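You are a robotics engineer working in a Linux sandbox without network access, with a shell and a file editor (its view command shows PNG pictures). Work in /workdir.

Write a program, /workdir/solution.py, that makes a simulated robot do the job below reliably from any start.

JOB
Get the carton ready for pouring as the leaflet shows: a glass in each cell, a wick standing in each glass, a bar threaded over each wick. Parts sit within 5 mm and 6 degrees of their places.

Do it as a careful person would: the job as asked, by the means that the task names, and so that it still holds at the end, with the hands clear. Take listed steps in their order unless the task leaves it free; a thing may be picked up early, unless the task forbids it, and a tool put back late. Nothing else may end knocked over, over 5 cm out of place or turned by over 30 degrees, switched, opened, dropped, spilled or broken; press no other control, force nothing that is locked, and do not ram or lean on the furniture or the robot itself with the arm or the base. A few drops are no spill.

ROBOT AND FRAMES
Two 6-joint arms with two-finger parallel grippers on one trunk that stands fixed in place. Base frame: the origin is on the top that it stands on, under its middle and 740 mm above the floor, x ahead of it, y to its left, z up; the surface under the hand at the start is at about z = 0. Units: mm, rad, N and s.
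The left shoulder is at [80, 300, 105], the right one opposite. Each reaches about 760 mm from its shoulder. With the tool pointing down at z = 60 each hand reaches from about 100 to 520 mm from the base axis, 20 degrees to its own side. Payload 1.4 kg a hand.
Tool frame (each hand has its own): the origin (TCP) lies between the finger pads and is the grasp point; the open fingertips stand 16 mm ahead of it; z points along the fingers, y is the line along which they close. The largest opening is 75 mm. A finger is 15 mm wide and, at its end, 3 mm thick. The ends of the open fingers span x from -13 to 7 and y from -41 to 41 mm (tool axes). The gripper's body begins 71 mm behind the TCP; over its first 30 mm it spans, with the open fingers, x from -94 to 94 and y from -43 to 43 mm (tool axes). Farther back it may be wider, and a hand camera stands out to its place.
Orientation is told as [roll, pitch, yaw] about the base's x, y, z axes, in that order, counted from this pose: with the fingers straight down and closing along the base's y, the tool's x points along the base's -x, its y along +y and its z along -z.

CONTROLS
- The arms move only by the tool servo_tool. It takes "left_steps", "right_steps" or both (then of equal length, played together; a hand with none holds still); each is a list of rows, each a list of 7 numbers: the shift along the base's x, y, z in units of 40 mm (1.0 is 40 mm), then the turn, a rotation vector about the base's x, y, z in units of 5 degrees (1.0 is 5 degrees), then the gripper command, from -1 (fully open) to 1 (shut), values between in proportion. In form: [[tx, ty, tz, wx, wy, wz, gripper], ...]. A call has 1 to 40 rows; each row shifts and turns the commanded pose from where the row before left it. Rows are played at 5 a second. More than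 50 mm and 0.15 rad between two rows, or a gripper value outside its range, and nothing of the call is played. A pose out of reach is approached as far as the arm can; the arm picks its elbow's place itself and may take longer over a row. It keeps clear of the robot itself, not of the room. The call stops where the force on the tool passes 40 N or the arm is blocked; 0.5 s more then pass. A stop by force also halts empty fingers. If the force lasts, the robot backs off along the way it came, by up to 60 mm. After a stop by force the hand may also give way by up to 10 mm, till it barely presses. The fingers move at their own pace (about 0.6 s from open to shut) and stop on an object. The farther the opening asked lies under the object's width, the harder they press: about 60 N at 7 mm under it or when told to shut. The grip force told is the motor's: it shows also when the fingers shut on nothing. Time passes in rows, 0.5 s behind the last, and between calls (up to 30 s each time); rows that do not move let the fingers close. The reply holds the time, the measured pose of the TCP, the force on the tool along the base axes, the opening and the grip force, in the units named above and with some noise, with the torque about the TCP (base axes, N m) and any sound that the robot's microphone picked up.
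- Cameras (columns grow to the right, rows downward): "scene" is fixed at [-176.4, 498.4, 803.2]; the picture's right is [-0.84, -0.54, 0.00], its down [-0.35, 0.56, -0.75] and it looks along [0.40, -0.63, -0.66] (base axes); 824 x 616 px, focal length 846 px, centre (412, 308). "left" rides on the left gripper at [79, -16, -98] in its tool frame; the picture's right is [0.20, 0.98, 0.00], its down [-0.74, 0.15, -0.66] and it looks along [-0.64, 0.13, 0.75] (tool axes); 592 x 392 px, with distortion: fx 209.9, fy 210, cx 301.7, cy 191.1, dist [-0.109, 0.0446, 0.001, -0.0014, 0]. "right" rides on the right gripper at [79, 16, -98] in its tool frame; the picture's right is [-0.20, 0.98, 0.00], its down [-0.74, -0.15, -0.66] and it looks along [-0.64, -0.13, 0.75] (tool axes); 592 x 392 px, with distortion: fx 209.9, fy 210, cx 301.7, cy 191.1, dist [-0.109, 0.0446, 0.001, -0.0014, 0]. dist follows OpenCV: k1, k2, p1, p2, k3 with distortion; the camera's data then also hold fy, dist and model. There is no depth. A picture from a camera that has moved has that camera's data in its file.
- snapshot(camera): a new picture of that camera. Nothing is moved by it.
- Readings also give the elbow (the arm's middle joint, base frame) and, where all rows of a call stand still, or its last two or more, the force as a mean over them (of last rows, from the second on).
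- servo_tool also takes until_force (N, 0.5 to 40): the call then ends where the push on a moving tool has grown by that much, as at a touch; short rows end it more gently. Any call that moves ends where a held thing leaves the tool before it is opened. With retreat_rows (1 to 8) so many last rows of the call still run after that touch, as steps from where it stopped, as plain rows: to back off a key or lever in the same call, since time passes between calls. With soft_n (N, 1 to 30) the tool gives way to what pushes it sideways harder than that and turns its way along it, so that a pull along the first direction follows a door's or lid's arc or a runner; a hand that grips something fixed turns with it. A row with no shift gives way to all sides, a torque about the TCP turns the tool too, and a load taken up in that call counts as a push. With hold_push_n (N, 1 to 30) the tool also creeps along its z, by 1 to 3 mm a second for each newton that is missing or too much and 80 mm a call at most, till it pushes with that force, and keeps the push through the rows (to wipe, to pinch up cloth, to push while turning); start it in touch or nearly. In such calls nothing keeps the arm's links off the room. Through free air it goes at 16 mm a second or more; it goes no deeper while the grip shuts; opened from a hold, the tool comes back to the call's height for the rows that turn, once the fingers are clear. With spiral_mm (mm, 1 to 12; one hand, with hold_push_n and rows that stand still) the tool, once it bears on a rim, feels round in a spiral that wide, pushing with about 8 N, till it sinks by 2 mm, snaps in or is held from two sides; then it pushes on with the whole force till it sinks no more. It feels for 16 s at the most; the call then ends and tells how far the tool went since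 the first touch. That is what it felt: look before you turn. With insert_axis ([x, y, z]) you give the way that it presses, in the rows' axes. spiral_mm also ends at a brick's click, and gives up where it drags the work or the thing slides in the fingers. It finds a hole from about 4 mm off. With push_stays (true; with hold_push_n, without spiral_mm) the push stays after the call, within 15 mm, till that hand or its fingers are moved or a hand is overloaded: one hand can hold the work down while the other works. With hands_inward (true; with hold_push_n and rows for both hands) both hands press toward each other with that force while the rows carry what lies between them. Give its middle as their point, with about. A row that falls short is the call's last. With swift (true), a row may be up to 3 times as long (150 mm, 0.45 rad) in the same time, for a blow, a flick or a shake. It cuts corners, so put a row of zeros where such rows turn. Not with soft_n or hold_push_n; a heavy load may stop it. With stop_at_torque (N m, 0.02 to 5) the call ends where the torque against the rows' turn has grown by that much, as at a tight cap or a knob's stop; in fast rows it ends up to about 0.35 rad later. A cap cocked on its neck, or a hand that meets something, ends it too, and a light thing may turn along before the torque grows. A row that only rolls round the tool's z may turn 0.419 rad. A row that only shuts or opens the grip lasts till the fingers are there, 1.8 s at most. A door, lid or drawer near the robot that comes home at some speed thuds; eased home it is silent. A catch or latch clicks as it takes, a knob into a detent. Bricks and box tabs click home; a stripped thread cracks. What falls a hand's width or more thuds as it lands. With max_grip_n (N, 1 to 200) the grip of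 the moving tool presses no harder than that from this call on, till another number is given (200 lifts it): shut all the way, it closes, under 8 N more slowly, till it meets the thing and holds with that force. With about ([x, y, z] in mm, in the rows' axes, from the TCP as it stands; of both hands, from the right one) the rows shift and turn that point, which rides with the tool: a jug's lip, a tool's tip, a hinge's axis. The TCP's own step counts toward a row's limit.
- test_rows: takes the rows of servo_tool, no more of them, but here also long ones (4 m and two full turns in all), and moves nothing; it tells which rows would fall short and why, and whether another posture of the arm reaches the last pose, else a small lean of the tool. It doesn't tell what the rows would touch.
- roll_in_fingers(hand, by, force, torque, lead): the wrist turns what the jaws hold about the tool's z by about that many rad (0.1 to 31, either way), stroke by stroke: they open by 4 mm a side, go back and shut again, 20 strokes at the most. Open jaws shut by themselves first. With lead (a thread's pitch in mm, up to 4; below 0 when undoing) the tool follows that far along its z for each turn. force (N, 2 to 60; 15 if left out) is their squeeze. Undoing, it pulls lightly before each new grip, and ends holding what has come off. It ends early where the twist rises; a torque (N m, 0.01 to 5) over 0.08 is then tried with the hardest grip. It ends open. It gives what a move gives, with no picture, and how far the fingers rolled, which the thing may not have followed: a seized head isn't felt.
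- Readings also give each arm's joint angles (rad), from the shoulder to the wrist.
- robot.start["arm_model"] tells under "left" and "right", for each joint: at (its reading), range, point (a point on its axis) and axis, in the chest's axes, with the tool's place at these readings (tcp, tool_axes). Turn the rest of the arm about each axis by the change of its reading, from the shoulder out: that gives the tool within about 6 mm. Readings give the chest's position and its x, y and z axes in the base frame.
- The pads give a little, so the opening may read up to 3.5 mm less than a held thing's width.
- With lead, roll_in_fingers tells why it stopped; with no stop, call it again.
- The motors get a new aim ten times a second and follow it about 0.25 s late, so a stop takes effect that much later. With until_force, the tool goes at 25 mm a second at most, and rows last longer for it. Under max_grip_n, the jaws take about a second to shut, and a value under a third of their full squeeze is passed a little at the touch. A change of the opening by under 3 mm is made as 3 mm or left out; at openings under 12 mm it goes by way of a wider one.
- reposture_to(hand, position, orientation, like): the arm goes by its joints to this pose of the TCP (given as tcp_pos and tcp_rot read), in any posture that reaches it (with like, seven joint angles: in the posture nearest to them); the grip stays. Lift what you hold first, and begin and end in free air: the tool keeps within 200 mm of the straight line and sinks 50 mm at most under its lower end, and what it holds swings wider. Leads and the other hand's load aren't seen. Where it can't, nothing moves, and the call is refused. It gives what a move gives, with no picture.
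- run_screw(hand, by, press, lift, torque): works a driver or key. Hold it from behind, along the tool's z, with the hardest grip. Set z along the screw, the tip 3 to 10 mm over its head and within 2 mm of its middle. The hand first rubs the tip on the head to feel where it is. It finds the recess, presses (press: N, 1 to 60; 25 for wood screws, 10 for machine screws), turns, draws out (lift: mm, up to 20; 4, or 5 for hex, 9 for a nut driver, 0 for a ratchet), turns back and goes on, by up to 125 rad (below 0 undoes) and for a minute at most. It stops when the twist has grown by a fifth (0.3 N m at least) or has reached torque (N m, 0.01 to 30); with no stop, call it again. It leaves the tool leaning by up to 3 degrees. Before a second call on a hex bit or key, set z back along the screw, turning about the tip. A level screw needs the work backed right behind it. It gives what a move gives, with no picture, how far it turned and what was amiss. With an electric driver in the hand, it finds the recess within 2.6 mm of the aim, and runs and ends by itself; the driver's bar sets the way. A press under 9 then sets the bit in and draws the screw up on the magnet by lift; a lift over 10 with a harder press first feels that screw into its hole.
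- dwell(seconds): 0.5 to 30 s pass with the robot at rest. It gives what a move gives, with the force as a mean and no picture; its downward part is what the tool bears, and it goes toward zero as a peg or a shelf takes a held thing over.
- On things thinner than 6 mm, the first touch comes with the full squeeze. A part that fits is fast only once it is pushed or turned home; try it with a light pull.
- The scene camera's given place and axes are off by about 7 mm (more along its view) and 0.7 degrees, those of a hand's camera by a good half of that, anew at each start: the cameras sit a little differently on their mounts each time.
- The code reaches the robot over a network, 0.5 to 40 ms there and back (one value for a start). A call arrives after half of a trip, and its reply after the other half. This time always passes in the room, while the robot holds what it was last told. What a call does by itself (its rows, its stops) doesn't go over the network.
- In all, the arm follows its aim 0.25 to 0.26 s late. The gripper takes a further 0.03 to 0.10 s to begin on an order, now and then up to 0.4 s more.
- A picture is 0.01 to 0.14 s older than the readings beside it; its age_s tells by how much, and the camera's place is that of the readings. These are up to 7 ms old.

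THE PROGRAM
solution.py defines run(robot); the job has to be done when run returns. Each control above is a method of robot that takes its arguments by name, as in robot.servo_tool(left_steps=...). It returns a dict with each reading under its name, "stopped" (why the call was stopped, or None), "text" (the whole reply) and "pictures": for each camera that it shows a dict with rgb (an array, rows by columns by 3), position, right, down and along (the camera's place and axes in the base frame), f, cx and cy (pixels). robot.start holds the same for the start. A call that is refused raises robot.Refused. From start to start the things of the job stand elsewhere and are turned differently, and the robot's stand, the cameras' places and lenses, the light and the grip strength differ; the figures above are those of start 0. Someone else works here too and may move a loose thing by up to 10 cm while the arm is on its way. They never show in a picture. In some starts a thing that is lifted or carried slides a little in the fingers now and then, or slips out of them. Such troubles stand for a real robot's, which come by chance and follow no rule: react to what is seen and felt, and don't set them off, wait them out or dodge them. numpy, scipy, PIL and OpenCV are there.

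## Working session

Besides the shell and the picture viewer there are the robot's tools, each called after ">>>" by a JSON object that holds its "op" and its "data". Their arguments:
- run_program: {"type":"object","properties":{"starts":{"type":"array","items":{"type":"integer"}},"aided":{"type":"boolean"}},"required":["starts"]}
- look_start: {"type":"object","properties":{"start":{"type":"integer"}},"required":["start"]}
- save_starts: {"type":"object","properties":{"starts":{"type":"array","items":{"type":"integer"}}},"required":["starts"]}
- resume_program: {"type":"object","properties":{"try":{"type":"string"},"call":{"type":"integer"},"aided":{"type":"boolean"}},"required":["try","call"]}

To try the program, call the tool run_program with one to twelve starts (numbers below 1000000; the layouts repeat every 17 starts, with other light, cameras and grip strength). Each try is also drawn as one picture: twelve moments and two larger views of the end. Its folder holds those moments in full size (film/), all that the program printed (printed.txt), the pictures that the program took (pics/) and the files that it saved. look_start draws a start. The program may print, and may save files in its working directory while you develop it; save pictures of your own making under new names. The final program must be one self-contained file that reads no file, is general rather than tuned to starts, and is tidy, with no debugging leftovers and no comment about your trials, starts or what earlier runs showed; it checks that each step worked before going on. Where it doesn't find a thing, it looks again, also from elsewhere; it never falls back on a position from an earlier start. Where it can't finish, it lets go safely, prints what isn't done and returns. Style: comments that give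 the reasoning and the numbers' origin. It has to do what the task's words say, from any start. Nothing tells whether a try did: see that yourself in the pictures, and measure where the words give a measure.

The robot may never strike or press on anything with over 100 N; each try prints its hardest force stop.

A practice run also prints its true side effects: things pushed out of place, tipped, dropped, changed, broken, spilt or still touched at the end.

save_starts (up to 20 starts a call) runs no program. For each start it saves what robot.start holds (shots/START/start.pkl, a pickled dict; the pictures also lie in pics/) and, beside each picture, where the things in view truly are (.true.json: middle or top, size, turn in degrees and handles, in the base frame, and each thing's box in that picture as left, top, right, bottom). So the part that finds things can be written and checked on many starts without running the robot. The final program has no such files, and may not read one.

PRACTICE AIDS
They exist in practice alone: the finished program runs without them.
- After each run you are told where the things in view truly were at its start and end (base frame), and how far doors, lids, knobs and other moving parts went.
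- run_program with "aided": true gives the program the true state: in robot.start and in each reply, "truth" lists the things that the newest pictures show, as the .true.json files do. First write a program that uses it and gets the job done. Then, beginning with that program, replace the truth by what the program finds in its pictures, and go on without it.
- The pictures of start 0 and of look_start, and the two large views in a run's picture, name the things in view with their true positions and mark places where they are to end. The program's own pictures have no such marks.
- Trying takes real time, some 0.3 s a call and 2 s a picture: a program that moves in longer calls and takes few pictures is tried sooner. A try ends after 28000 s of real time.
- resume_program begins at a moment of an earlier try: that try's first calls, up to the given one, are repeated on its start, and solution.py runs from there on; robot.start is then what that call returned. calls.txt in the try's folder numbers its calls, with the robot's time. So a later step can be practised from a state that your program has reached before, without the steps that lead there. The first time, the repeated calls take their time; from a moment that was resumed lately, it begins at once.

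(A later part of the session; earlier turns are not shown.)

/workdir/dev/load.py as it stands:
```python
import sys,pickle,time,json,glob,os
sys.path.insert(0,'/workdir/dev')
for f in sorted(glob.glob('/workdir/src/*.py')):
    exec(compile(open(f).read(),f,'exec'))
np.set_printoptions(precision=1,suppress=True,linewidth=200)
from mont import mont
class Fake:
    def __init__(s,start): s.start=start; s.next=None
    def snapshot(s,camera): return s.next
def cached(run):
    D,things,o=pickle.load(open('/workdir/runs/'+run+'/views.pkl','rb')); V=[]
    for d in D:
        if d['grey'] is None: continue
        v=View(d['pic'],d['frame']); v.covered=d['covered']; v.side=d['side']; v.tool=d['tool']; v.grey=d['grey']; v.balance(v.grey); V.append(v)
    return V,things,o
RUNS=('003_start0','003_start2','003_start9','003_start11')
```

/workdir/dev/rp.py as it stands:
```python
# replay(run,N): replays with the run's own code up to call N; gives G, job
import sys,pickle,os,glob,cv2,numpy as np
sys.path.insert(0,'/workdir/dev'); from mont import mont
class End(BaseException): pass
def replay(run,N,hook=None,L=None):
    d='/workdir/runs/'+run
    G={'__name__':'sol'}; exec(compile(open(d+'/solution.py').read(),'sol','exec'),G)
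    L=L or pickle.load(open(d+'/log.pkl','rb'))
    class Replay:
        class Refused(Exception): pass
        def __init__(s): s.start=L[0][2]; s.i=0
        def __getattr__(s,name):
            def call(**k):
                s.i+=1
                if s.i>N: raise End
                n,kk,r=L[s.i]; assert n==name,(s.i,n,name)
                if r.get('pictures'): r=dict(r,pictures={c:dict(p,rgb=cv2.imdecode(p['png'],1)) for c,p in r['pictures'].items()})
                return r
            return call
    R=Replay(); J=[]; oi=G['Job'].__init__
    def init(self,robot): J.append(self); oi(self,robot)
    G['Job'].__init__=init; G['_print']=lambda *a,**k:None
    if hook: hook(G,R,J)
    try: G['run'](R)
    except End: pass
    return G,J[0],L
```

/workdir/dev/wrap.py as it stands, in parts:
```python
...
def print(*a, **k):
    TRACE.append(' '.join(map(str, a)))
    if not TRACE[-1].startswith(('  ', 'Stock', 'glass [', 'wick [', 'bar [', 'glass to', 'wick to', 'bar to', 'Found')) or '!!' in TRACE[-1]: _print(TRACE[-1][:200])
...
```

>>> {"op": "run_program", "data": {"starts": [45,50,52,47,38,44], "aided": true}}

```text
start 45: the program ran to its end; ended at 825 s after 581 calls; force stops 0; side effects: none; picture: runs/017_start45/film.png
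truly, at the start (base frame, mm): petal glass middle [160.0, 45.0, 43.0], turned -34.0 degrees; long wick middle [225.0, -415.0, 59.0], turned -90.0 degrees; centring bar middle [225.0, -515.0, 28.0], turned -90.0 degrees; petal glass middle [189.0, -94.0, 43.0], turned 32.0 degrees; long wick middle [285.0, -415.0, 59.0], turned -90.0 degrees; centring bar middle [285.0, -515.0, 28.0], turned -90.0 degrees; petal glass middle [535.0, 40.0, 21.0], turned -93.0 degrees; long wick middle [345.0, -415.0, 59.0], turned -90.0 degrees; centring bar middle [345.0, -515.0, 28.0], turned -90.0 degrees; petal glass middle [395.0, -328.0, 43.0], turned -142.0 degrees; long wick middle [405.0, -415.0, 59.0], turned -90.0 degrees; centring bar middle [405.0, -515.0, 28.0], turned -90.0 degrees; pouring carton middle [315.0, -220.0, 30.0], turned -90.0 degrees; dark grey work board middle [315.0, -220.0, 14.0], turned -90.0 degrees
truly, at the end (base frame, mm): petal glass middle [316.0, -314.0, 46.0], turned -136.0 degrees; long wick middle [315.0, -251.0, 69.0], turned -56.0 degrees; centring bar middle [315.0, -251.0, 79.0], turned 0.0 degrees; petal glass middle [317.0, -126.0, 46.0], turned 45.0 degrees; long wick middle [315.0, -190.0, 69.0], turned -43.0 degrees; centring bar middle [315.0, -314.0, 79.0], turned 0.0 degrees; petal glass middle [314.0, -251.0, 46.0], turned -90.0 degrees; long wick middle [315.0, -313.0, 69.0], turned -72.0 degrees; petal glass middle [316.0, -190.0, 46.0], turned -46.0 degrees; centring bar middle [315.0, -190.0, 79.0], turned 0.0 degrees; pouring carton middle [315.0, -220.0, 30.0], turned -90.0 degrees; dark grey work board middle [315.0, -220.0, 14.0], turned -90.0 degrees; wicking leaflet middle [593.0, -238.0, 133.0], turned -90.0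 degrees
calls 582 pictures 302 clock 825.0 cpu 182

start 50: the program ran to its end; ended at 973 s after 672 calls; force stops 0; side effects: none; picture: runs/017_start50/film.png
truly, at the start (base frame, mm): petal glass middle [133.0, 18.0, 21.0], turned -90.0 degrees; long wick middle [275.0, -315.0, 59.0], turned -90.0 degrees; centring bar middle [275.0, -415.0, 28.0], turned -90.0 degrees; petal glass middle [284.0, 40.0, 43.0], turned -130.0 degrees; long wick middle [335.0, -315.0, 59.0], turned -90.0 degrees; centring bar middle [335.0, -415.0, 28.0], turned -90.0 degrees; petal glass middle [373.0, 229.0, 43.0], turned 62.0 degrees; long wick middle [395.0, -315.0, 59.0], turned -90.0 degrees; centring bar middle [395.0, -415.0, 28.0], turned -90.0 degrees; petal glass middle [471.0, -168.0, 43.0], turned -106.0 degrees; long wick middle [455.0, -315.0, 59.0], turned -90.0 degrees; centring bar middle [455.0, -415.0, 28.0], turned -90.0 degrees; pouring carton middle [365.0, -120.0, 30.0], turned -90.0 degrees; dark grey work board middle [365.0, -120.0, 14.0], turned -90.0 degrees; wicking leaflet middle [635.0, -120.0, 133.0], turned -90.0 degrees
truly, at the end (base frame, mm): petal glass middle [365.0, -151.0, 46.0], turned 90.0 degrees; long wick middle [364.0, -213.0, 69.0], turned -67.0 degrees; centring bar middle [365.0, -213.0, 79.0], turned 0.0 degrees; petal glass middle [365.0, -213.0, 46.0], turned -90.0 degrees; long wick middle [366.0, -89.0, 69.0], turned -46.0 degrees; centring bar middle [364.0, -151.0, 79.0], turned 0.0 degrees; petal glass middle [364.0, -27.0, 46.0], turned -134.0 degrees; long wick middle [364.0, -152.0, 69.0], turned -57.0 degrees; centring bar middle [365.0, -89.0, 79.0], turned 0.0 degrees; petal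 glass middle [365.0, -88.0, 46.0], turned -1.0 degrees; long wick middle [365.0, -28.0, 69.0], turned -48.0 degrees; centring bar middle [365.0, -27.0, 79.0], turned 0.0 degrees; pouring carton middle [365.0, -120.0, 30.0], turned -90.0 degrees; dark grey work board middle [365.0, -120.0, 14.0], turned -90.0 degrees; wicking leaflet middle [635.0, -120.0, 133.0], turned -90.0 degrees
calls 673 pictures 345 clock 973.0 cpu 181

start 52: the program ran to its end; ended at 814 s after 625 calls; force stops 0; side effects: none; picture: runs/017_start52/film.png
truly, at the start (base frame, mm): petal glass middle [219.0, 134.0, 43.0], turned 166.0 degrees; long wick middle [275.0, -315.0, 59.0], turned -90.0 degrees; centring bar middle [275.0, -415.0, 28.0], turned -90.0 degrees; petal glass middle [278.0, -164.0, 43.0], turned -120.0 degrees; long wick middle [335.0, -315.0, 59.0], turned -90.0 degrees; centring bar middle [335.0, -415.0, 28.0], turned -90.0 degrees; petal glass middle [389.0, 207.0, 43.0], turned 160.0 degrees; long wick middle [395.0, -315.0, 59.0], turned -90.0 degrees; centring bar middle [395.0, -415.0, 28.0], turned -90.0 degrees; petal glass middle [494.0, -183.0, 43.0], turned -73.0 degrees; long wick middle [455.0, -315.0, 59.0], turned -90.0 degrees; centring bar middle [455.0, -415.0, 28.0], turned -90.0 degrees; pouring carton middle [365.0, -120.0, 30.0], turned -90.0 degrees; dark grey work board middle [365.0, -120.0, 14.0], turned -90.0 degrees; wicking leaflet middle [640.0, -129.0, 133.0], turned -91.0 degrees
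truly, at the end (base frame, mm): petal glass middle [366.0, -88.0, 46.0], turned 91.0 degrees; long wick middle [364.0, -212.0, 69.0], turned -82.0 degrees; centring bar middle [365.0, -212.0, 79.0], turned 1.0 degrees; petal glass middle [365.0, -211.0, 46.0], turned -46.0 degrees; long wick middle [366.0, -152.0, 69.0], turned -60.0 degrees; centring bar middle [366.0, -151.0, 79.0], turned 0.0 degrees; petal glass middle [362.0, -31.0, 46.0], turned -42.0 degrees; long wick middle [366.0, -89.0, 69.0], turned -57.0 degrees; centring bar middle [367.0, -89.0, 79.0], turned 0.0 degrees; petal glass middle [365.0, -151.0, 46.0], turned -90.0 degrees; long wick middle [365.0, -26.0, 69.0], turned -26.0 degrees; centring bar middle [364.0, -28.0, 79.0], turned 0.0 degrees; pouring carton middle [365.0, -120.0, 29.0], turned -90.0 degrees; dark grey work board middle [365.0, -120.0, 14.0], turned -90.0 degrees; wicking leaflet middle [640.0, -129.0, 133.0], turned -91.0 degrees
calls 626 pictures 316 clock 813.7 cpu 130

start 47: the program ran to its end; ended at 992 s after 687 calls; force stops 0; side effects: none; picture: runs/017_start47/film.png
truly, at the start (base frame, mm): petal glass middle [152.0, 5.0, 21.0], turned 150.0 degrees; long wick middle [275.0, -315.0, 59.0], turned -90.0 degrees; centring bar middle [275.0, -415.0, 28.0], turned -90.0 degrees; petal glass middle [249.0, -79.0, 43.0], turned 163.0 degrees; long wick middle [335.0, -315.0, 59.0], turned -90.0 degrees; centring bar middle [335.0, -415.0, 28.0], turned -90.0 degrees; petal glass middle [449.0, 180.0, 43.0], turned -109.0 degrees; long wick middle [395.0, -315.0, 59.0], turned -90.0 degrees; centring bar middle [395.0, -415.0, 28.0], turned -90.0 degrees; petal glass middle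 [466.0, 17.0, 43.0], turned 151.0 degrees; long wick middle [455.0, -315.0, 59.0], turned -90.0 degrees; centring bar middle [455.0, -415.0, 28.0], turned -90.0 degrees; pouring carton middle [365.0, -120.0, 30.0], turned -90.0 degrees; dark grey work board middle [365.0, -120.0, 14.0], turned -90.0 degrees; wicking leaflet middle [640.0, -138.0, 133.0], turned -89.0 degrees
truly, at the end (base frame, mm): petal glass middle [365.0, -150.0, 46.0], turned 45.0 degrees; long wick middle [365.0, -212.0, 69.0], turned -78.0 degrees; centring bar middle [365.0, -213.0, 79.0], turned 0.0 degrees; petal glass middle [365.0, -212.0, 46.0], turned -135.0 degrees; long wick middle [366.0, -151.0, 69.0], turned -53.0 degrees; centring bar middle [365.0, -151.0, 79.0], turned 0.0 degrees; petal glass middle [365.0, -26.0, 46.0], turned -135.0 degrees; long wick middle [365.0, -89.0, 69.0], turned -58.0 degrees; centring bar middle [365.0, -90.0, 79.0], turned -2.0 degrees; petal glass middle [366.0, -89.0, 46.0], turned -1.0 degrees; long wick middle [365.0, -27.0, 69.0], turned -44.0 degrees; centring bar middle [366.0, -26.0, 79.0], turned 0.0 degrees; pouring carton middle [365.0, -120.0, 29.0], turned -90.0 degrees; dark grey work board middle [365.0, -120.0, 14.0], turned -90.0 degrees; wicking leaflet middle [640.0, -138.0, 133.0], turned -89.0 degrees
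Trouble: the glass is not where it should be
calls 688 pictures 338 clock 992.4 cpu 187

start 38: the program ran to its end; ended at 719 s after 538 calls; force stops 0; side effects: none; picture: runs/017_start38/film.png
truly, at the start (base frame, mm): petal glass middle [285.0, 36.0, 43.0], turned -14.0 degrees; long wick middle [225.0, -365.0, 59.0], turned -90.0 degrees; centring bar middle [225.0, -465.0, 28.0], turned -90.0 degrees; petal glass middle [195.0, -89.0, 43.0], turned 178.0 degrees; long wick middle [285.0, -365.0, 59.0], turned -90.0 degrees; centring bar middle [285.0, -465.0, 28.0], turned -90.0 degrees; petal glass middle [330.0, 141.0, 43.0], turned 62.0 degrees; long wick middle [345.0, -365.0, 59.0], turned -90.0 degrees; centring bar middle [345.0, -465.0, 28.0], turned -90.0 degrees; petal glass middle [396.0, -157.0, 43.0], turned -164.0 degrees; long wick middle [405.0, -365.0, 59.0], turned -90.0 degrees; centring bar middle [405.0, -465.0, 28.0], turned -90.0 degrees; pouring carton middle [315.0, -170.0, 30.0], turned -90.0 degrees; dark grey work board middle [315.0, -170.0, 14.0], turned -90.0 degrees
truly, at the end (base frame, mm): petal glass middle [315.0, -263.0, 46.0], turned 91.0 degrees; long wick middle [315.0, -138.0, 69.0], turned -28.0 degrees; centring bar middle [314.0, -201.0, 79.0], turned 1.0 degrees; petal glass middle [314.0, -139.0, 46.0], turned -135.0 degrees; long wick middle [314.0, -201.0, 69.0], turned -57.0 degrees; centring bar middle [316.0, -262.0, 79.0], turned 0.0 degrees; petal glass middle [315.0, -76.0, 46.0], turned 45.0 degrees; long wick middle [315.0, -76.0, 69.0], turned -28.0 degrees; centring bar middle [314.0, -139.0, 79.0], turned 0.0 degrees; petal glass middle [315.0, -201.0,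 46.0], turned -90.0 degrees; long wick middle [315.0, -263.0, 69.0], turned -58.0 degrees; centring bar middle [316.0, -76.0, 79.0], turned 0.0 degrees; pouring carton middle [315.0, -170.0, 30.0], turned -90.0 degrees; dark grey work board middle [315.0, -170.0, 14.0], turned -90.0 degrees; wicking leaflet middle [585.0, -170.0, 133.0], turned -90.0 degrees
calls 539 pictures 276 clock 719.4 cpu 114

start 44: the program ran to its end; ended at 790 s after 571 calls; force stops 0; side effects: none; picture: runs/017_start44/film.png
truly, at the start (base frame, mm): petal glass middle [264.0, -38.0, 43.0], turned 47.0 degrees; long wick middle [275.0, -415.0, 59.0], turned -90.0 degrees; centring bar middle [275.0, -515.0, 28.0], turned -90.0 degrees; petal glass middle [220.0, 51.0, 43.0], turned 109.0 degrees; long wick middle [335.0, -415.0, 59.0], turned -90.0 degrees; centring bar middle [335.0, -515.0, 28.0], turned -90.0 degrees; petal glass middle [500.0, 121.0, 43.0], turned 125.0 degrees; long wick middle [395.0, -415.0, 59.0], turned -90.0 degrees; centring bar middle [395.0, -515.0, 28.0], turned -90.0 degrees; petal glass middle [491.0, -43.0, 43.0], turned -74.0 degrees; long wick middle [455.0, -415.0, 59.0], turned -90.0 degrees; centring bar middle [455.0, -515.0, 28.0], turned -90.0 degrees; pouring carton middle [365.0, -220.0, 30.0], turned -90.0 degrees; dark grey work board middle [365.0, -220.0, 14.0], turned -90.0 degrees
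truly, at the end (base frame, mm): petal glass middle [365.0, -126.0, 46.0], turned 45.0 degrees; long wick middle [365.0, -189.0, 69.0], turned -45.0 degrees; centring bar middle [365.0, -250.0, 79.0], turned 1.0 degrees; petal glass middle [366.0, -314.0, 46.0], turned 90.0 degrees; long wick middle [365.0, -251.0, 69.0], turned -63.0 degrees; centring bar middle [366.0, -190.0, 79.0], turned 0.0 degrees; petal glass middle [366.0, -189.0, 46.0], turned 135.0 degrees; long wick middle [365.0, -313.0, 69.0], turned -79.0 degrees; centring bar middle [365.0, -313.0, 79.0], turned 0.0 degrees; petal glass middle [366.0, -250.0, 46.0], turned -134.0 degrees; long wick middle [366.0, -126.0, 69.0], turned -41.0 degrees; centring bar middle [367.0, -126.0, 79.0], turned 0.0 degrees; pouring carton middle [365.0, -220.0, 30.0], turned -90.0 degrees; dark grey work board middle [365.0, -220.0, 14.0], turned -90.0 degrees; wicking leaflet middle [635.0, -220.0, 133.0], turned -90.0 degrees
calls 572 pictures 288 clock 790.4 cpu 159
```

```bash
cd /workdir; grep -n -e "^Stock" -e "^glass \[" -e "^glass to" runs/017_start52/trace.txt | cut -c1-420; python3 - <<'EOF'
import pickle,numpy as np
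L=pickle.load(open('/workdir/runs/017_start52/log.pkl','rb')); last=None
for i,(n,k,r) in enumerate(L):
    T=[(t['centre'],t['tilt'],t['yaw']) for t in r.get('truth') or [] if t['name']=='petal glass' and abs(t['centre'][1]+27)<15 and abs(t['centre'][0]-365)<15]
    if T and T!=last and n=='snapshot': print(i,k['camera'],T); last=T
EOF
```

```text
4:glass [-87.3 -43.9  43. ] right 3.1 fault inf
11:glass to [  0. -93.  46.] cost 2.5
23:glass [128.9 -62.9  43.2] right 3.8 fault inf
30:glass to [  0. -31.  46.] cost 2.7
40:glass [-146.  254.   43.] right 4.0 fault inf
47:glass to [ 0. 31. 46.] cost 2.8
57:glass [ 23.8 326.8  43. ] left 4.2 fault inf
64:glass to [ 0. 93. 46.] cost 3.7
79:Stock: [('glass', [-0.4, -91.0, 46.0]), ('glass', [0.7, 91.7, 46.0]), ('glass', [1.0, 31.6, 46.0]), ('glass', [-0.6, -28.1, 46.0])]
80:glass [ -0.6 -28.1  46. ] right 6.2 fault 0.6
87:glass to [  0. -31.  46.] cost 3.3
202:Stock: [('glass', [-0.5, -91.0, 46.0]), ('glass', [-1.7, 90.1, 45.6]), ('glass', [1.0, 31.8, 46.0]), ('glass', [-0.3, -30.8, 45.9]), ('wick', [-1.6, -91.8, 69.3]), ('wick', [0.6, -32.0, 69.1]), ('wick', [-0.0, 30.3, 69.2]), ('wick', [-0.1, 94.2, 69.1])]
296:Stock: [('glass', [-0.5, -91.0, 46.0]), ('glass', [-2.3, 90.0, 45.6]), ('glass', [1.0, 31.8, 46.0]), ('glass', [-0.3, -30.8, 45.9]), ('wick', [-2.0, -92.1, 69.2]), ('wick', [0.6, -32.0, 69.1]), ('wick', [0.9, 31.5, 69.6]), ('wick', [-0.6, 93.7, 69.1]), ('bar', [-0.2, -91.8, 79.1]), ('bar', [0.7, -31.2, 79.0]), ('bar', [1.8, 31.3, 79.0]), ('bar', [-0.6, 92.5, 79.1])]
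157 left [([363.0, -25.0, 94.0], 6, -45.0)]
162 left [([362.0, -24.0, 85.0], 5, -45.0)]
169 left [([366.0, -28.0, 49.0], 1, -45.0)]
172 left [([366.0, -28.0, 48.0], 0, -45.0)]
176 left [([366.0, -28.0, 46.0], 0, -45.0)]
377 right [([365.0, -29.0, 46.0], 0, -44.0)]
387 right [([364.0, -30.0, 46.0], 0, -44.0)]
395 right [([362.0, -31.0, 46.0], 0, -43.0)]
614 right [([362.0, -31.0, 46.0], 0, -42.0)]
```

```bash
cd /workdir; export OMP_NUM_THREADS=1; awk '/#36[0-9] /{p=1} /#40[5-9] /{p=0} p' runs/017_start52/trace.txt | cut -c1-180; grep -n "glass.* at \[ *-[12]\.. *9[01]" runs/017_start52/trace.txt | cut -c1-170;  python3 dev/shot.py 017_start52 $(awk '/#36[0-9] /{p=1} /#39[6-9] /{p=0} p' runs/017_start52/trace.txt | grep -o '#[0-9]*' | tr -d '#' | uniq | tail -6)
```

```text
    #360 wick ok 0.98 (0.91 0.00) at [ -7.4  87.5 137.3] moved [ 0.1 -0.1 -0.1] tilt 10 yaw 60 err [-0.4  0.5  0.3] true tilt 10 yaw -32
      settle (2, 3, 0.05) calls 1 from [ 1.7 -0.7 -7.  -1.   1.1 -0.1] to [ 0.3 -1.5  1.2  0.1 -0.1 -0.4] worst 0.7
    #363 wick ok 0.97 (0.90 0.00) at [ -5.2  88.6 128.9] moved [ 0.2 -0.1 -0.1] tilt 9 yaw 60 err [-0.2  0.6 -0.1] true tilt 9 yaw -31
    #365 wick ok 0.97 (0.91 0.00) at [ -5.2  88.6 128.9] moved [ 0.2 -0.1 -0.1] tilt 9 yaw 60 err [-0.2  0.6 -0.1] true tilt 9 yaw -31
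      settle (0.8, 1.2, 0.025) calls 1 from [  0.6  -0.9 -57.9 -10.3  11.2  -0.4] to [-0.   0.2  1.1  0.3 -0.1  0.4] worst 0.9
    #368 wick MOVED 0.92 (0.64 0.82) at [ 2.6 94.2 70.6] moved [2.7 1.5 0.2] tilt 3 yaw 60 err [ 2.6  2.2 -0.4] true tilt 0 yaw -31
      settle (0.8, 1.2, 0.025) calls 1 from [-3.2 -3.4  0.8 -3.5  2.3  0.6] to [-0.1  0.2 -0.  -0.8 -0.3 -0.3] worst 0.4
    #371 wick MOVED 0.86 (0.59 0.82) at [ 2.6 93.  72.2] moved [1.9 1.1 0.3] tilt 3 yaw 60 err [4.6 3.  0.2] true tilt 2 yaw -30
      settle (0.8, 1.2, 0.025) calls 5 from [-3.4 -2.1 -0.7 -3.5  2.8 -0.3] to [-0.5 -0.4  0.8 -1.  -0.3  0.6] worst 0.8
    #378 wick ok 0.91 (0.83 0.00) at [ 1.7 92.5 70.3] moved [ 0.3  0.1 -0.2] tilt 1 yaw 60 err [4.7 3.5 0.3] true tilt 4 yaw -29
    #381 wick ok 0.91 (0.82 0.00) at [ 1.7 92.5 70.3] moved [ 0.3  0.2 -0.2] tilt 1 yaw 60 err [4.7 3.5 0.3] true tilt 4 yaw -29
    #383 wick ok 0.91 (0.80 0.00) at [ 1.7 92.5 70.3] moved [ 0.3  0.2 -0.2] tilt 1 yaw 60 err [4.7 3.5 0.3] true tilt 4 yaw -29
      settle (0.8, 1.2, 0.025) calls 3 from [-1.3 -0.8  1.2 -1.6  0.2  0.6] to [-0.6 -0.5  0.5 -1.6  0.2  0.7] worst 1.0
    #388 wick ok 0.87 (0.75 0.83) at [ 1.3 92.2 71.4] moved [0.4 0.2 0.1] tilt 1 yaw 60 err [5.3 3.2 0.4] true tilt 4 yaw -28
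    #391 wick MOVED 0.90 (0.72 0.82) at [ 2.1 92.7 70.4] moved [1.1 0.6 0.2] tilt 2 yaw 60 err [6.1 3.7 0.4] true tilt 4 yaw -28
    #393 wick ok 0.86 (0.73 0.81) at [ 2.3 92.7 70.3] moved [ 0.2  0.1 -0.1] tilt 2 yaw 60 err [6.3 3.7 0.3] true tilt 4 yaw -28
      settle (0.8, 1.2, 0.025) calls 1 from [-2.3 -1.4  1.2 -2.5  1.2  0.7] to [-0.2  0.1 -0.  -0.8 -0.7  0.1] worst 0.4
    #396 wick ok 0.82 (0.73 0.81) at [ 1.  92.  71.5] moved [-0.1 -0.   0. ] tilt 1 yaw 60 err [6.  4.  0.5] true tilt 6 yaw -27
    #399 wick ok 0.91 (0.82 0.00) at [ 0.9 92.  69.9] moved [-0.2 -0.1 -0.6] tilt 1 yaw 60 err [ 5.9  4.  -0.1] true tilt 6 yaw -27
    #402 wick MOVED 0.94 (0.69 0.89) at [-3.2 89.2 68.2] moved [-4.1 -2.8 -0.8] tilt 6 yaw 60 err [ 4.8  3.2 -0.8] true tilt 0 yaw -27
wick [-3.2 89.2 68.2] left 1.5 fault 1.01
195:    #444 glass ok 0.96 (0.70 0.71) at [-1.7 90.1 45.6] moved [-2.4 -1.5 -0.4] tilt 1 yaw -178 err [ 1.3  1.1 -0.4] true tilt 0 yaw -43
287:    #624 glass ok 0.76 (0.59 0.61) at [-2.3 90.  45.6] moved [-0.6 -0.1 -0. ] tilt 1 yaw -178 err [ 0.7  1.  -0.4] true tilt 0 yaw -42
```

View /workdir/pics/a.png

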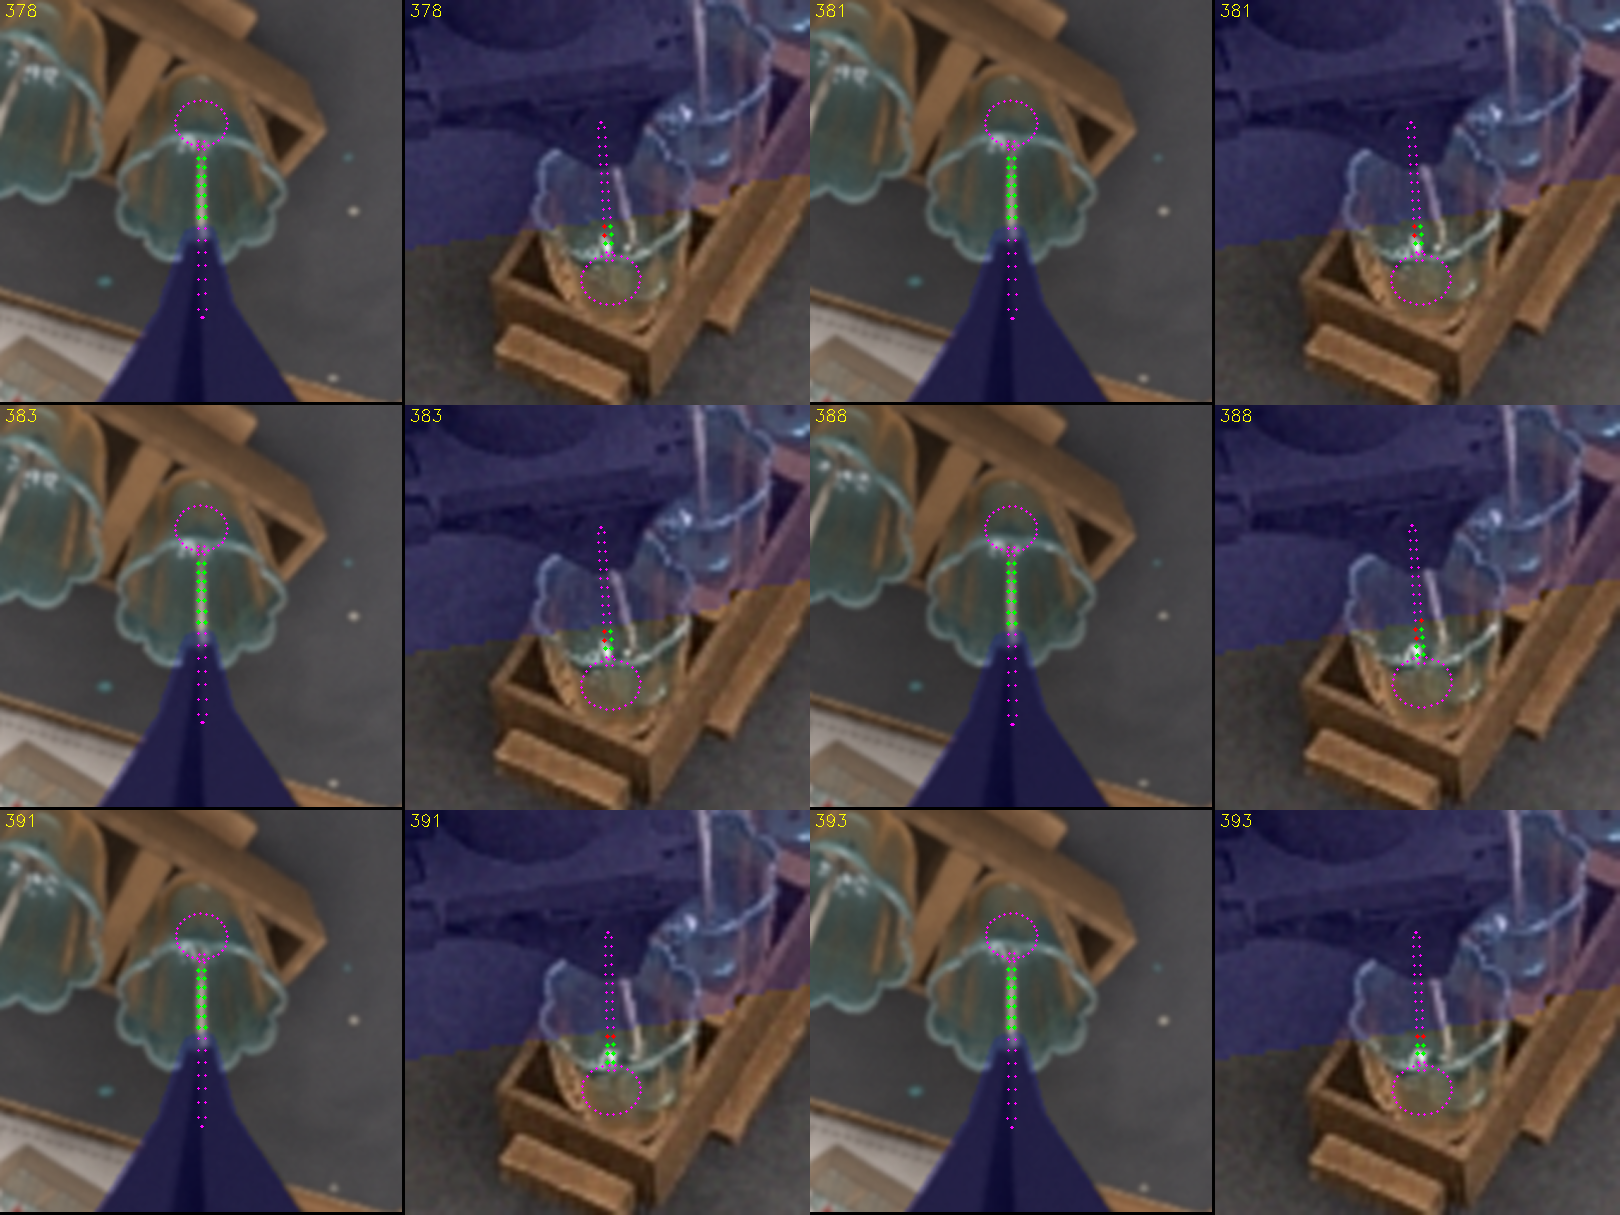

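```bash
cd /workdir; cat dev/cap.py dev/tb.py dev/tb1.py dev/tb4.py; ls runs/*/tracks.pkl
```

```text
# replays a run's log through that run's own solution.py and saves every Part.track call's inputs
import sys,pickle,os,resource,cv2,numpy as np
run=sys.argv[1]; d='/workdir/runs/'+run
G={'__name__':'sol'}; exec(compile(open(d+'/solution.py').read(),'sol','exec'),G)
L=pickle.load(open(d+'/log.pkl','rb'))
class Replay:
    class Refused(Exception): pass
    def __init__(s): s.start=L[0][2]; s.i=0
    def __getattr__(s,name):
        def call(**k):
            s.i+=1; n,kk,r=L[s.i]; assert n==name,(s.i,n,name)
            if r.get('pictures'): r=dict(r,pictures={c:dict(p,rgb=cv2.imdecode(p['png'],1)) for c,p in r['pictures'].items()})
            return r
        return call
R=Replay(); OUT=[]
Part=G['Part']; old=Part.track
ob=G['View'].balance
def bal(self,grey): self.grey=np.array(grey); ob(self,grey)
G['View'].balance=bal
def track(self,views,slack,solids,blur=0.3):
    n0=R.i-len(views)+1
    vs=[dict(pic=next(iter(L[n0+i][2]['pictures'].values())),frame=v.frame.copy(),covered=np.packbits(v.covered),grey=v.grey) for i,v in enumerate(views)]
    rec=dict(vs[0],others=vs[1:],n=n0,kind=type(self).__name__,tool=views[0].tool,before=self.frame.copy(),spread=self.spread.copy(),slack=slack,blur=blur,solids=[(s.frame,s.size,s.cone,s.wall) for s in solids],truth=sum((L[n0+i][2].get('truth') or [] for i in range(len(views))),[]),located=views[0].located)
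    ok=old(self,views,slack,solids,blur); rec.update(ok=ok,after=self.frame.copy(),share=self.share); OUT.append(rec); return ok
SEEKS=[]; oldseek=G['Room'].seek
def seek(self,views,low,high):
    SEEKS.append(dict(n=R.i,low=low,high=high,leaflet=(self.leaflet.frame,self.leaflet.size),known=[(type(p).__name__,p.frame.copy()) for p in self.parts],truth=sum((L[v.n][2].get('truth') or [] for v in views),[]),
        views=[dict(pic=next(iter(L[v.n][2]['pictures'].values())),frame=v.frame.copy(),covered=np.packbits(v.covered),grey=v.grey,tool=v.tool,n=v.n) for v in views]))
    oldseek(self,views,low,high)
G['Room'].seek=seek
oldsnap=G['Arm'].snapshot
def snap(self): v=oldsnap(self); v.n=R.i; return v
G['Arm'].snapshot=snap
Part.track=track
G['run'](R)
C=[t['centre'] for n,k,r in L for t in r.get('truth') or [] if t['name']=='pouring carton']
pickle.dump(SEEKS,open(d+'/seeks.pkl','wb'))
pickle.dump((OUT,np.array(C[0])*[1,1,0] if C else None),open(d+'/tracks.pkl','wb')); print(run,len(OUT),'peak MB',resource.getrusage(0).ru_maxrss/1024)
# tracker benchmark helpers
exec(open('/workdir/dev/load.py').read())
NAMES={'Glass':'petal glass','Wick':'long wick','Bar':'centring bar'}
def records(run):
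    R,o=pickle.load(open('/workdir/runs/'+run+'/tracks.pkl','rb'))
    for r in R:
        r['run']=run; T=[t for t in r['truth'] or [] if t['name']==NAMES[r['kind']]]
        r['true']=None
        if T:
            P=np.array([t['centre'] for t in T])-o; i=np.argmin(length(P-r['after'][:3,3]))
            if length(P[i]-r['after'][:3,3])<30: r['true']=P[i]; r['tyaw']=np.radians(T[i]['yaw']); r['ttilt']=np.radians(T[i]['tilt'])
        r['held']=r['blur']<0.2
    return R
def viewof(r):
    v=View(dict(r['pic'],rgb=cv2.imdecode(r['pic']['png'],1)),r['frame']); v.covered=np.unpackbits(r['covered']).reshape(v.covered.shape); v.balance(r['grey']); v.tool=r['tool']; v.n=r['n']
    v.others=[viewof(dict(o,tool=None,n=r['n']+1))[0] for o in r.get('others',[])]
    return v,[Solid(*s) for s in r.get('solids',[])]
# replays the held sequences through the present tracker
exec(open('/workdir/dev/tb.py').read())
def sequences(R):
    S=[]; last=None
    for r in R:
        if r['held']:
            if last is None or not last['held']: S.append([])
            if not (last and last['n']==r['n']): S[-1].append(r)
        last=r
    return S
class FakeArm: pass
def play(seq,views,log=None):
    r=seq[0]; part=globals()[r['kind']](r['before']); hold=inverse(r['tool'])@r['before']
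    both=np.kron(np.eye(2),r['tool'][:3,:3]); arm=FakeArm(); arm.held=part; arm.hold=hold; arm.anchor=(hold,both.T@r['spread']@both); arm.gap=np.mean(part.GAPS); out=[]
    job=Job.__new__(Job)
    for r,(v,sol) in zip(seq,views):
        job.look=lambda arm:v; job.overview=lambda arm:(v.others+[v])[0]; job.blinds=lambda p:sol
        try: job.see_held(arm); ok=True
        except Trouble: ok=False
        e=part.place-r['true'] if r['true'] is not None else np.full(3,np.nan)
        out.append((r['kind'],r['run'][9:],r['n'],ok,part.moved,e,tilt_of(part.frame)-r.get('ttilt',np.nan),getattr(part,'merits',(0,0)),part.frame.copy()))
    return out
DEF={k:v for k,v in globals().items() if k.isupper()}
if __name__=='__main__':
    kinds=sys.argv[1].split(','); runs=sys.argv[2].split(','); variants=sys.argv[3:] or ['pass']
    SS=[s for run in runs for s in sequences(records(run)) if s[0]['kind'] in kinds]; OO={v:[] for v in variants}; TT=dict.fromkeys(variants,0)
    for seq in SS:
        views=[viewof(r) for r in seq]
        for var in variants: globals().update(DEF); exec(var); t=time.time(); OO[var]+=play(seq,views); TT[var]+=time.time()-t
    for var in variants:
        print('==',var,'%.0f ms'%(1e3*TT[var]/len(OO[var])))
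        for k in kinds:
            o=[x for x in OO[var] if x[0]==k]; E=np.array([x[5] for x in o]); A=np.degrees([x[6] for x in o])
            print(k,len(o),'lost',sum(not x[3] for x in o),'moved',sum(x[4] for x in o),'mean',np.nanmean(E,0),'rms',np.sqrt(np.nanmean(E**2,0)),'tilt %.1f'%np.sqrt(np.nanmean(A**2)),'bad',(length(E)>1.9).sum())
            if len(variants)==1:
                for x in o:
                    if x[4] or not x[3] or length(x[5])>1.9: print('  ',x[1:5],x[5],'%.0f'%np.degrees(x[6]),'%.2f %.2f'%x[7])
# synthetic slides: perturb the anchor, see whether see_held finds the part again
__name__='x'; exec(open('/workdir/dev/tb1.py').read())
kinds=sys.argv[1].split(','); runs=sys.argv[2].split(','); variants=sys.argv[3:] or ['pass']
rng=np.random.default_rng(1); OUT={v:[] for v in variants}
for run in runs:
  for seq in sequences(records(run)):
    if seq[0]['kind'] not in kinds: continue
    views=[viewof(r) for r in seq]; globals().update(DEF); ref=play(seq,views)
    for i in rng.permutation(len(seq))[:5]:
        r,x=seq[i],ref[i]
        if not length(x[5])<1.5: continue
        for rep in range(2):
            K=globals()[r['kind']]; hold=inverse(r['tool'])@x[-1]
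            st=np.array([rng.normal()*3.5,0,rng.normal()*4.5,rng.normal()*K.SWING[0]/3,rng.uniform(-.17,.17),rng.normal()*K.SWING[2]/3])
            h=frame_of(turn(st[3:]),st[:3])@hold
            both=np.kron(np.eye(2),r['tool'][:3,:3])
            r2=dict(r,before=r['tool']@h,spread=both@spread_of((0.6, 0.8, 0.5), (0.03, 0.015, 0.04))@both.T)
            for var in variants:
                globals().update(DEF); exec(var); y=play([r2,r2],[views[i]]*2)[-1]
                foot=carried(y[-1],K.FOOT[None])[0]-carried(x[-1],K.FOOT[None])[0]
                OUT[var].append((r['kind'],y[3],length(foot),np.degrees(np.arccos(min(1,y[-1][:3,2]@x[-1][:3,2]))),run[9:],r['n'],st,np.round(y[7],2).tolist(),np.round(x[7],2).tolist()))
for var in variants:
    print('==',var)
    for k in kinds:
        o=[x for x in OUT[var] if x[0]==k]; e=np.array([x[2] for x in o]); ok=np.array([x[1] for x in o])
        print(k,len(o),'lost',(~ok).sum(),'foot err pct50/80/95',np.percentile(e[ok],[50,80,95]),'>2',(e[ok]>2).sum(),'>4',(e[ok]>4).sum(),'ang95 %.1f'%np.percentile([x[3] for x in o if x[1]],95))
        if len(variants)==1:
            for x in o:
                if not x[1] or x[2]>2: print('   ',x[4:6],x[1],'%.1f %.1f'%x[2:4],x[6][:3],np.degrees(x[6][3:]),x[7],x[8])
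runs/013_start10/tracks.pkl
runs/013_start11/tracks.pkl
runs/013_start16/tracks.pkl
runs/013_start5/tracks.pkl
runs/013_start9/tracks.pkl
runs/014_start11/tracks.pkl
runs/014_start12/tracks.pkl
runs/014_start13/tracks.pkl
runs/014_start14/tracks.pkl
runs/014_start16/tracks.pkl
runs/014_start3/tracks.pkl
```

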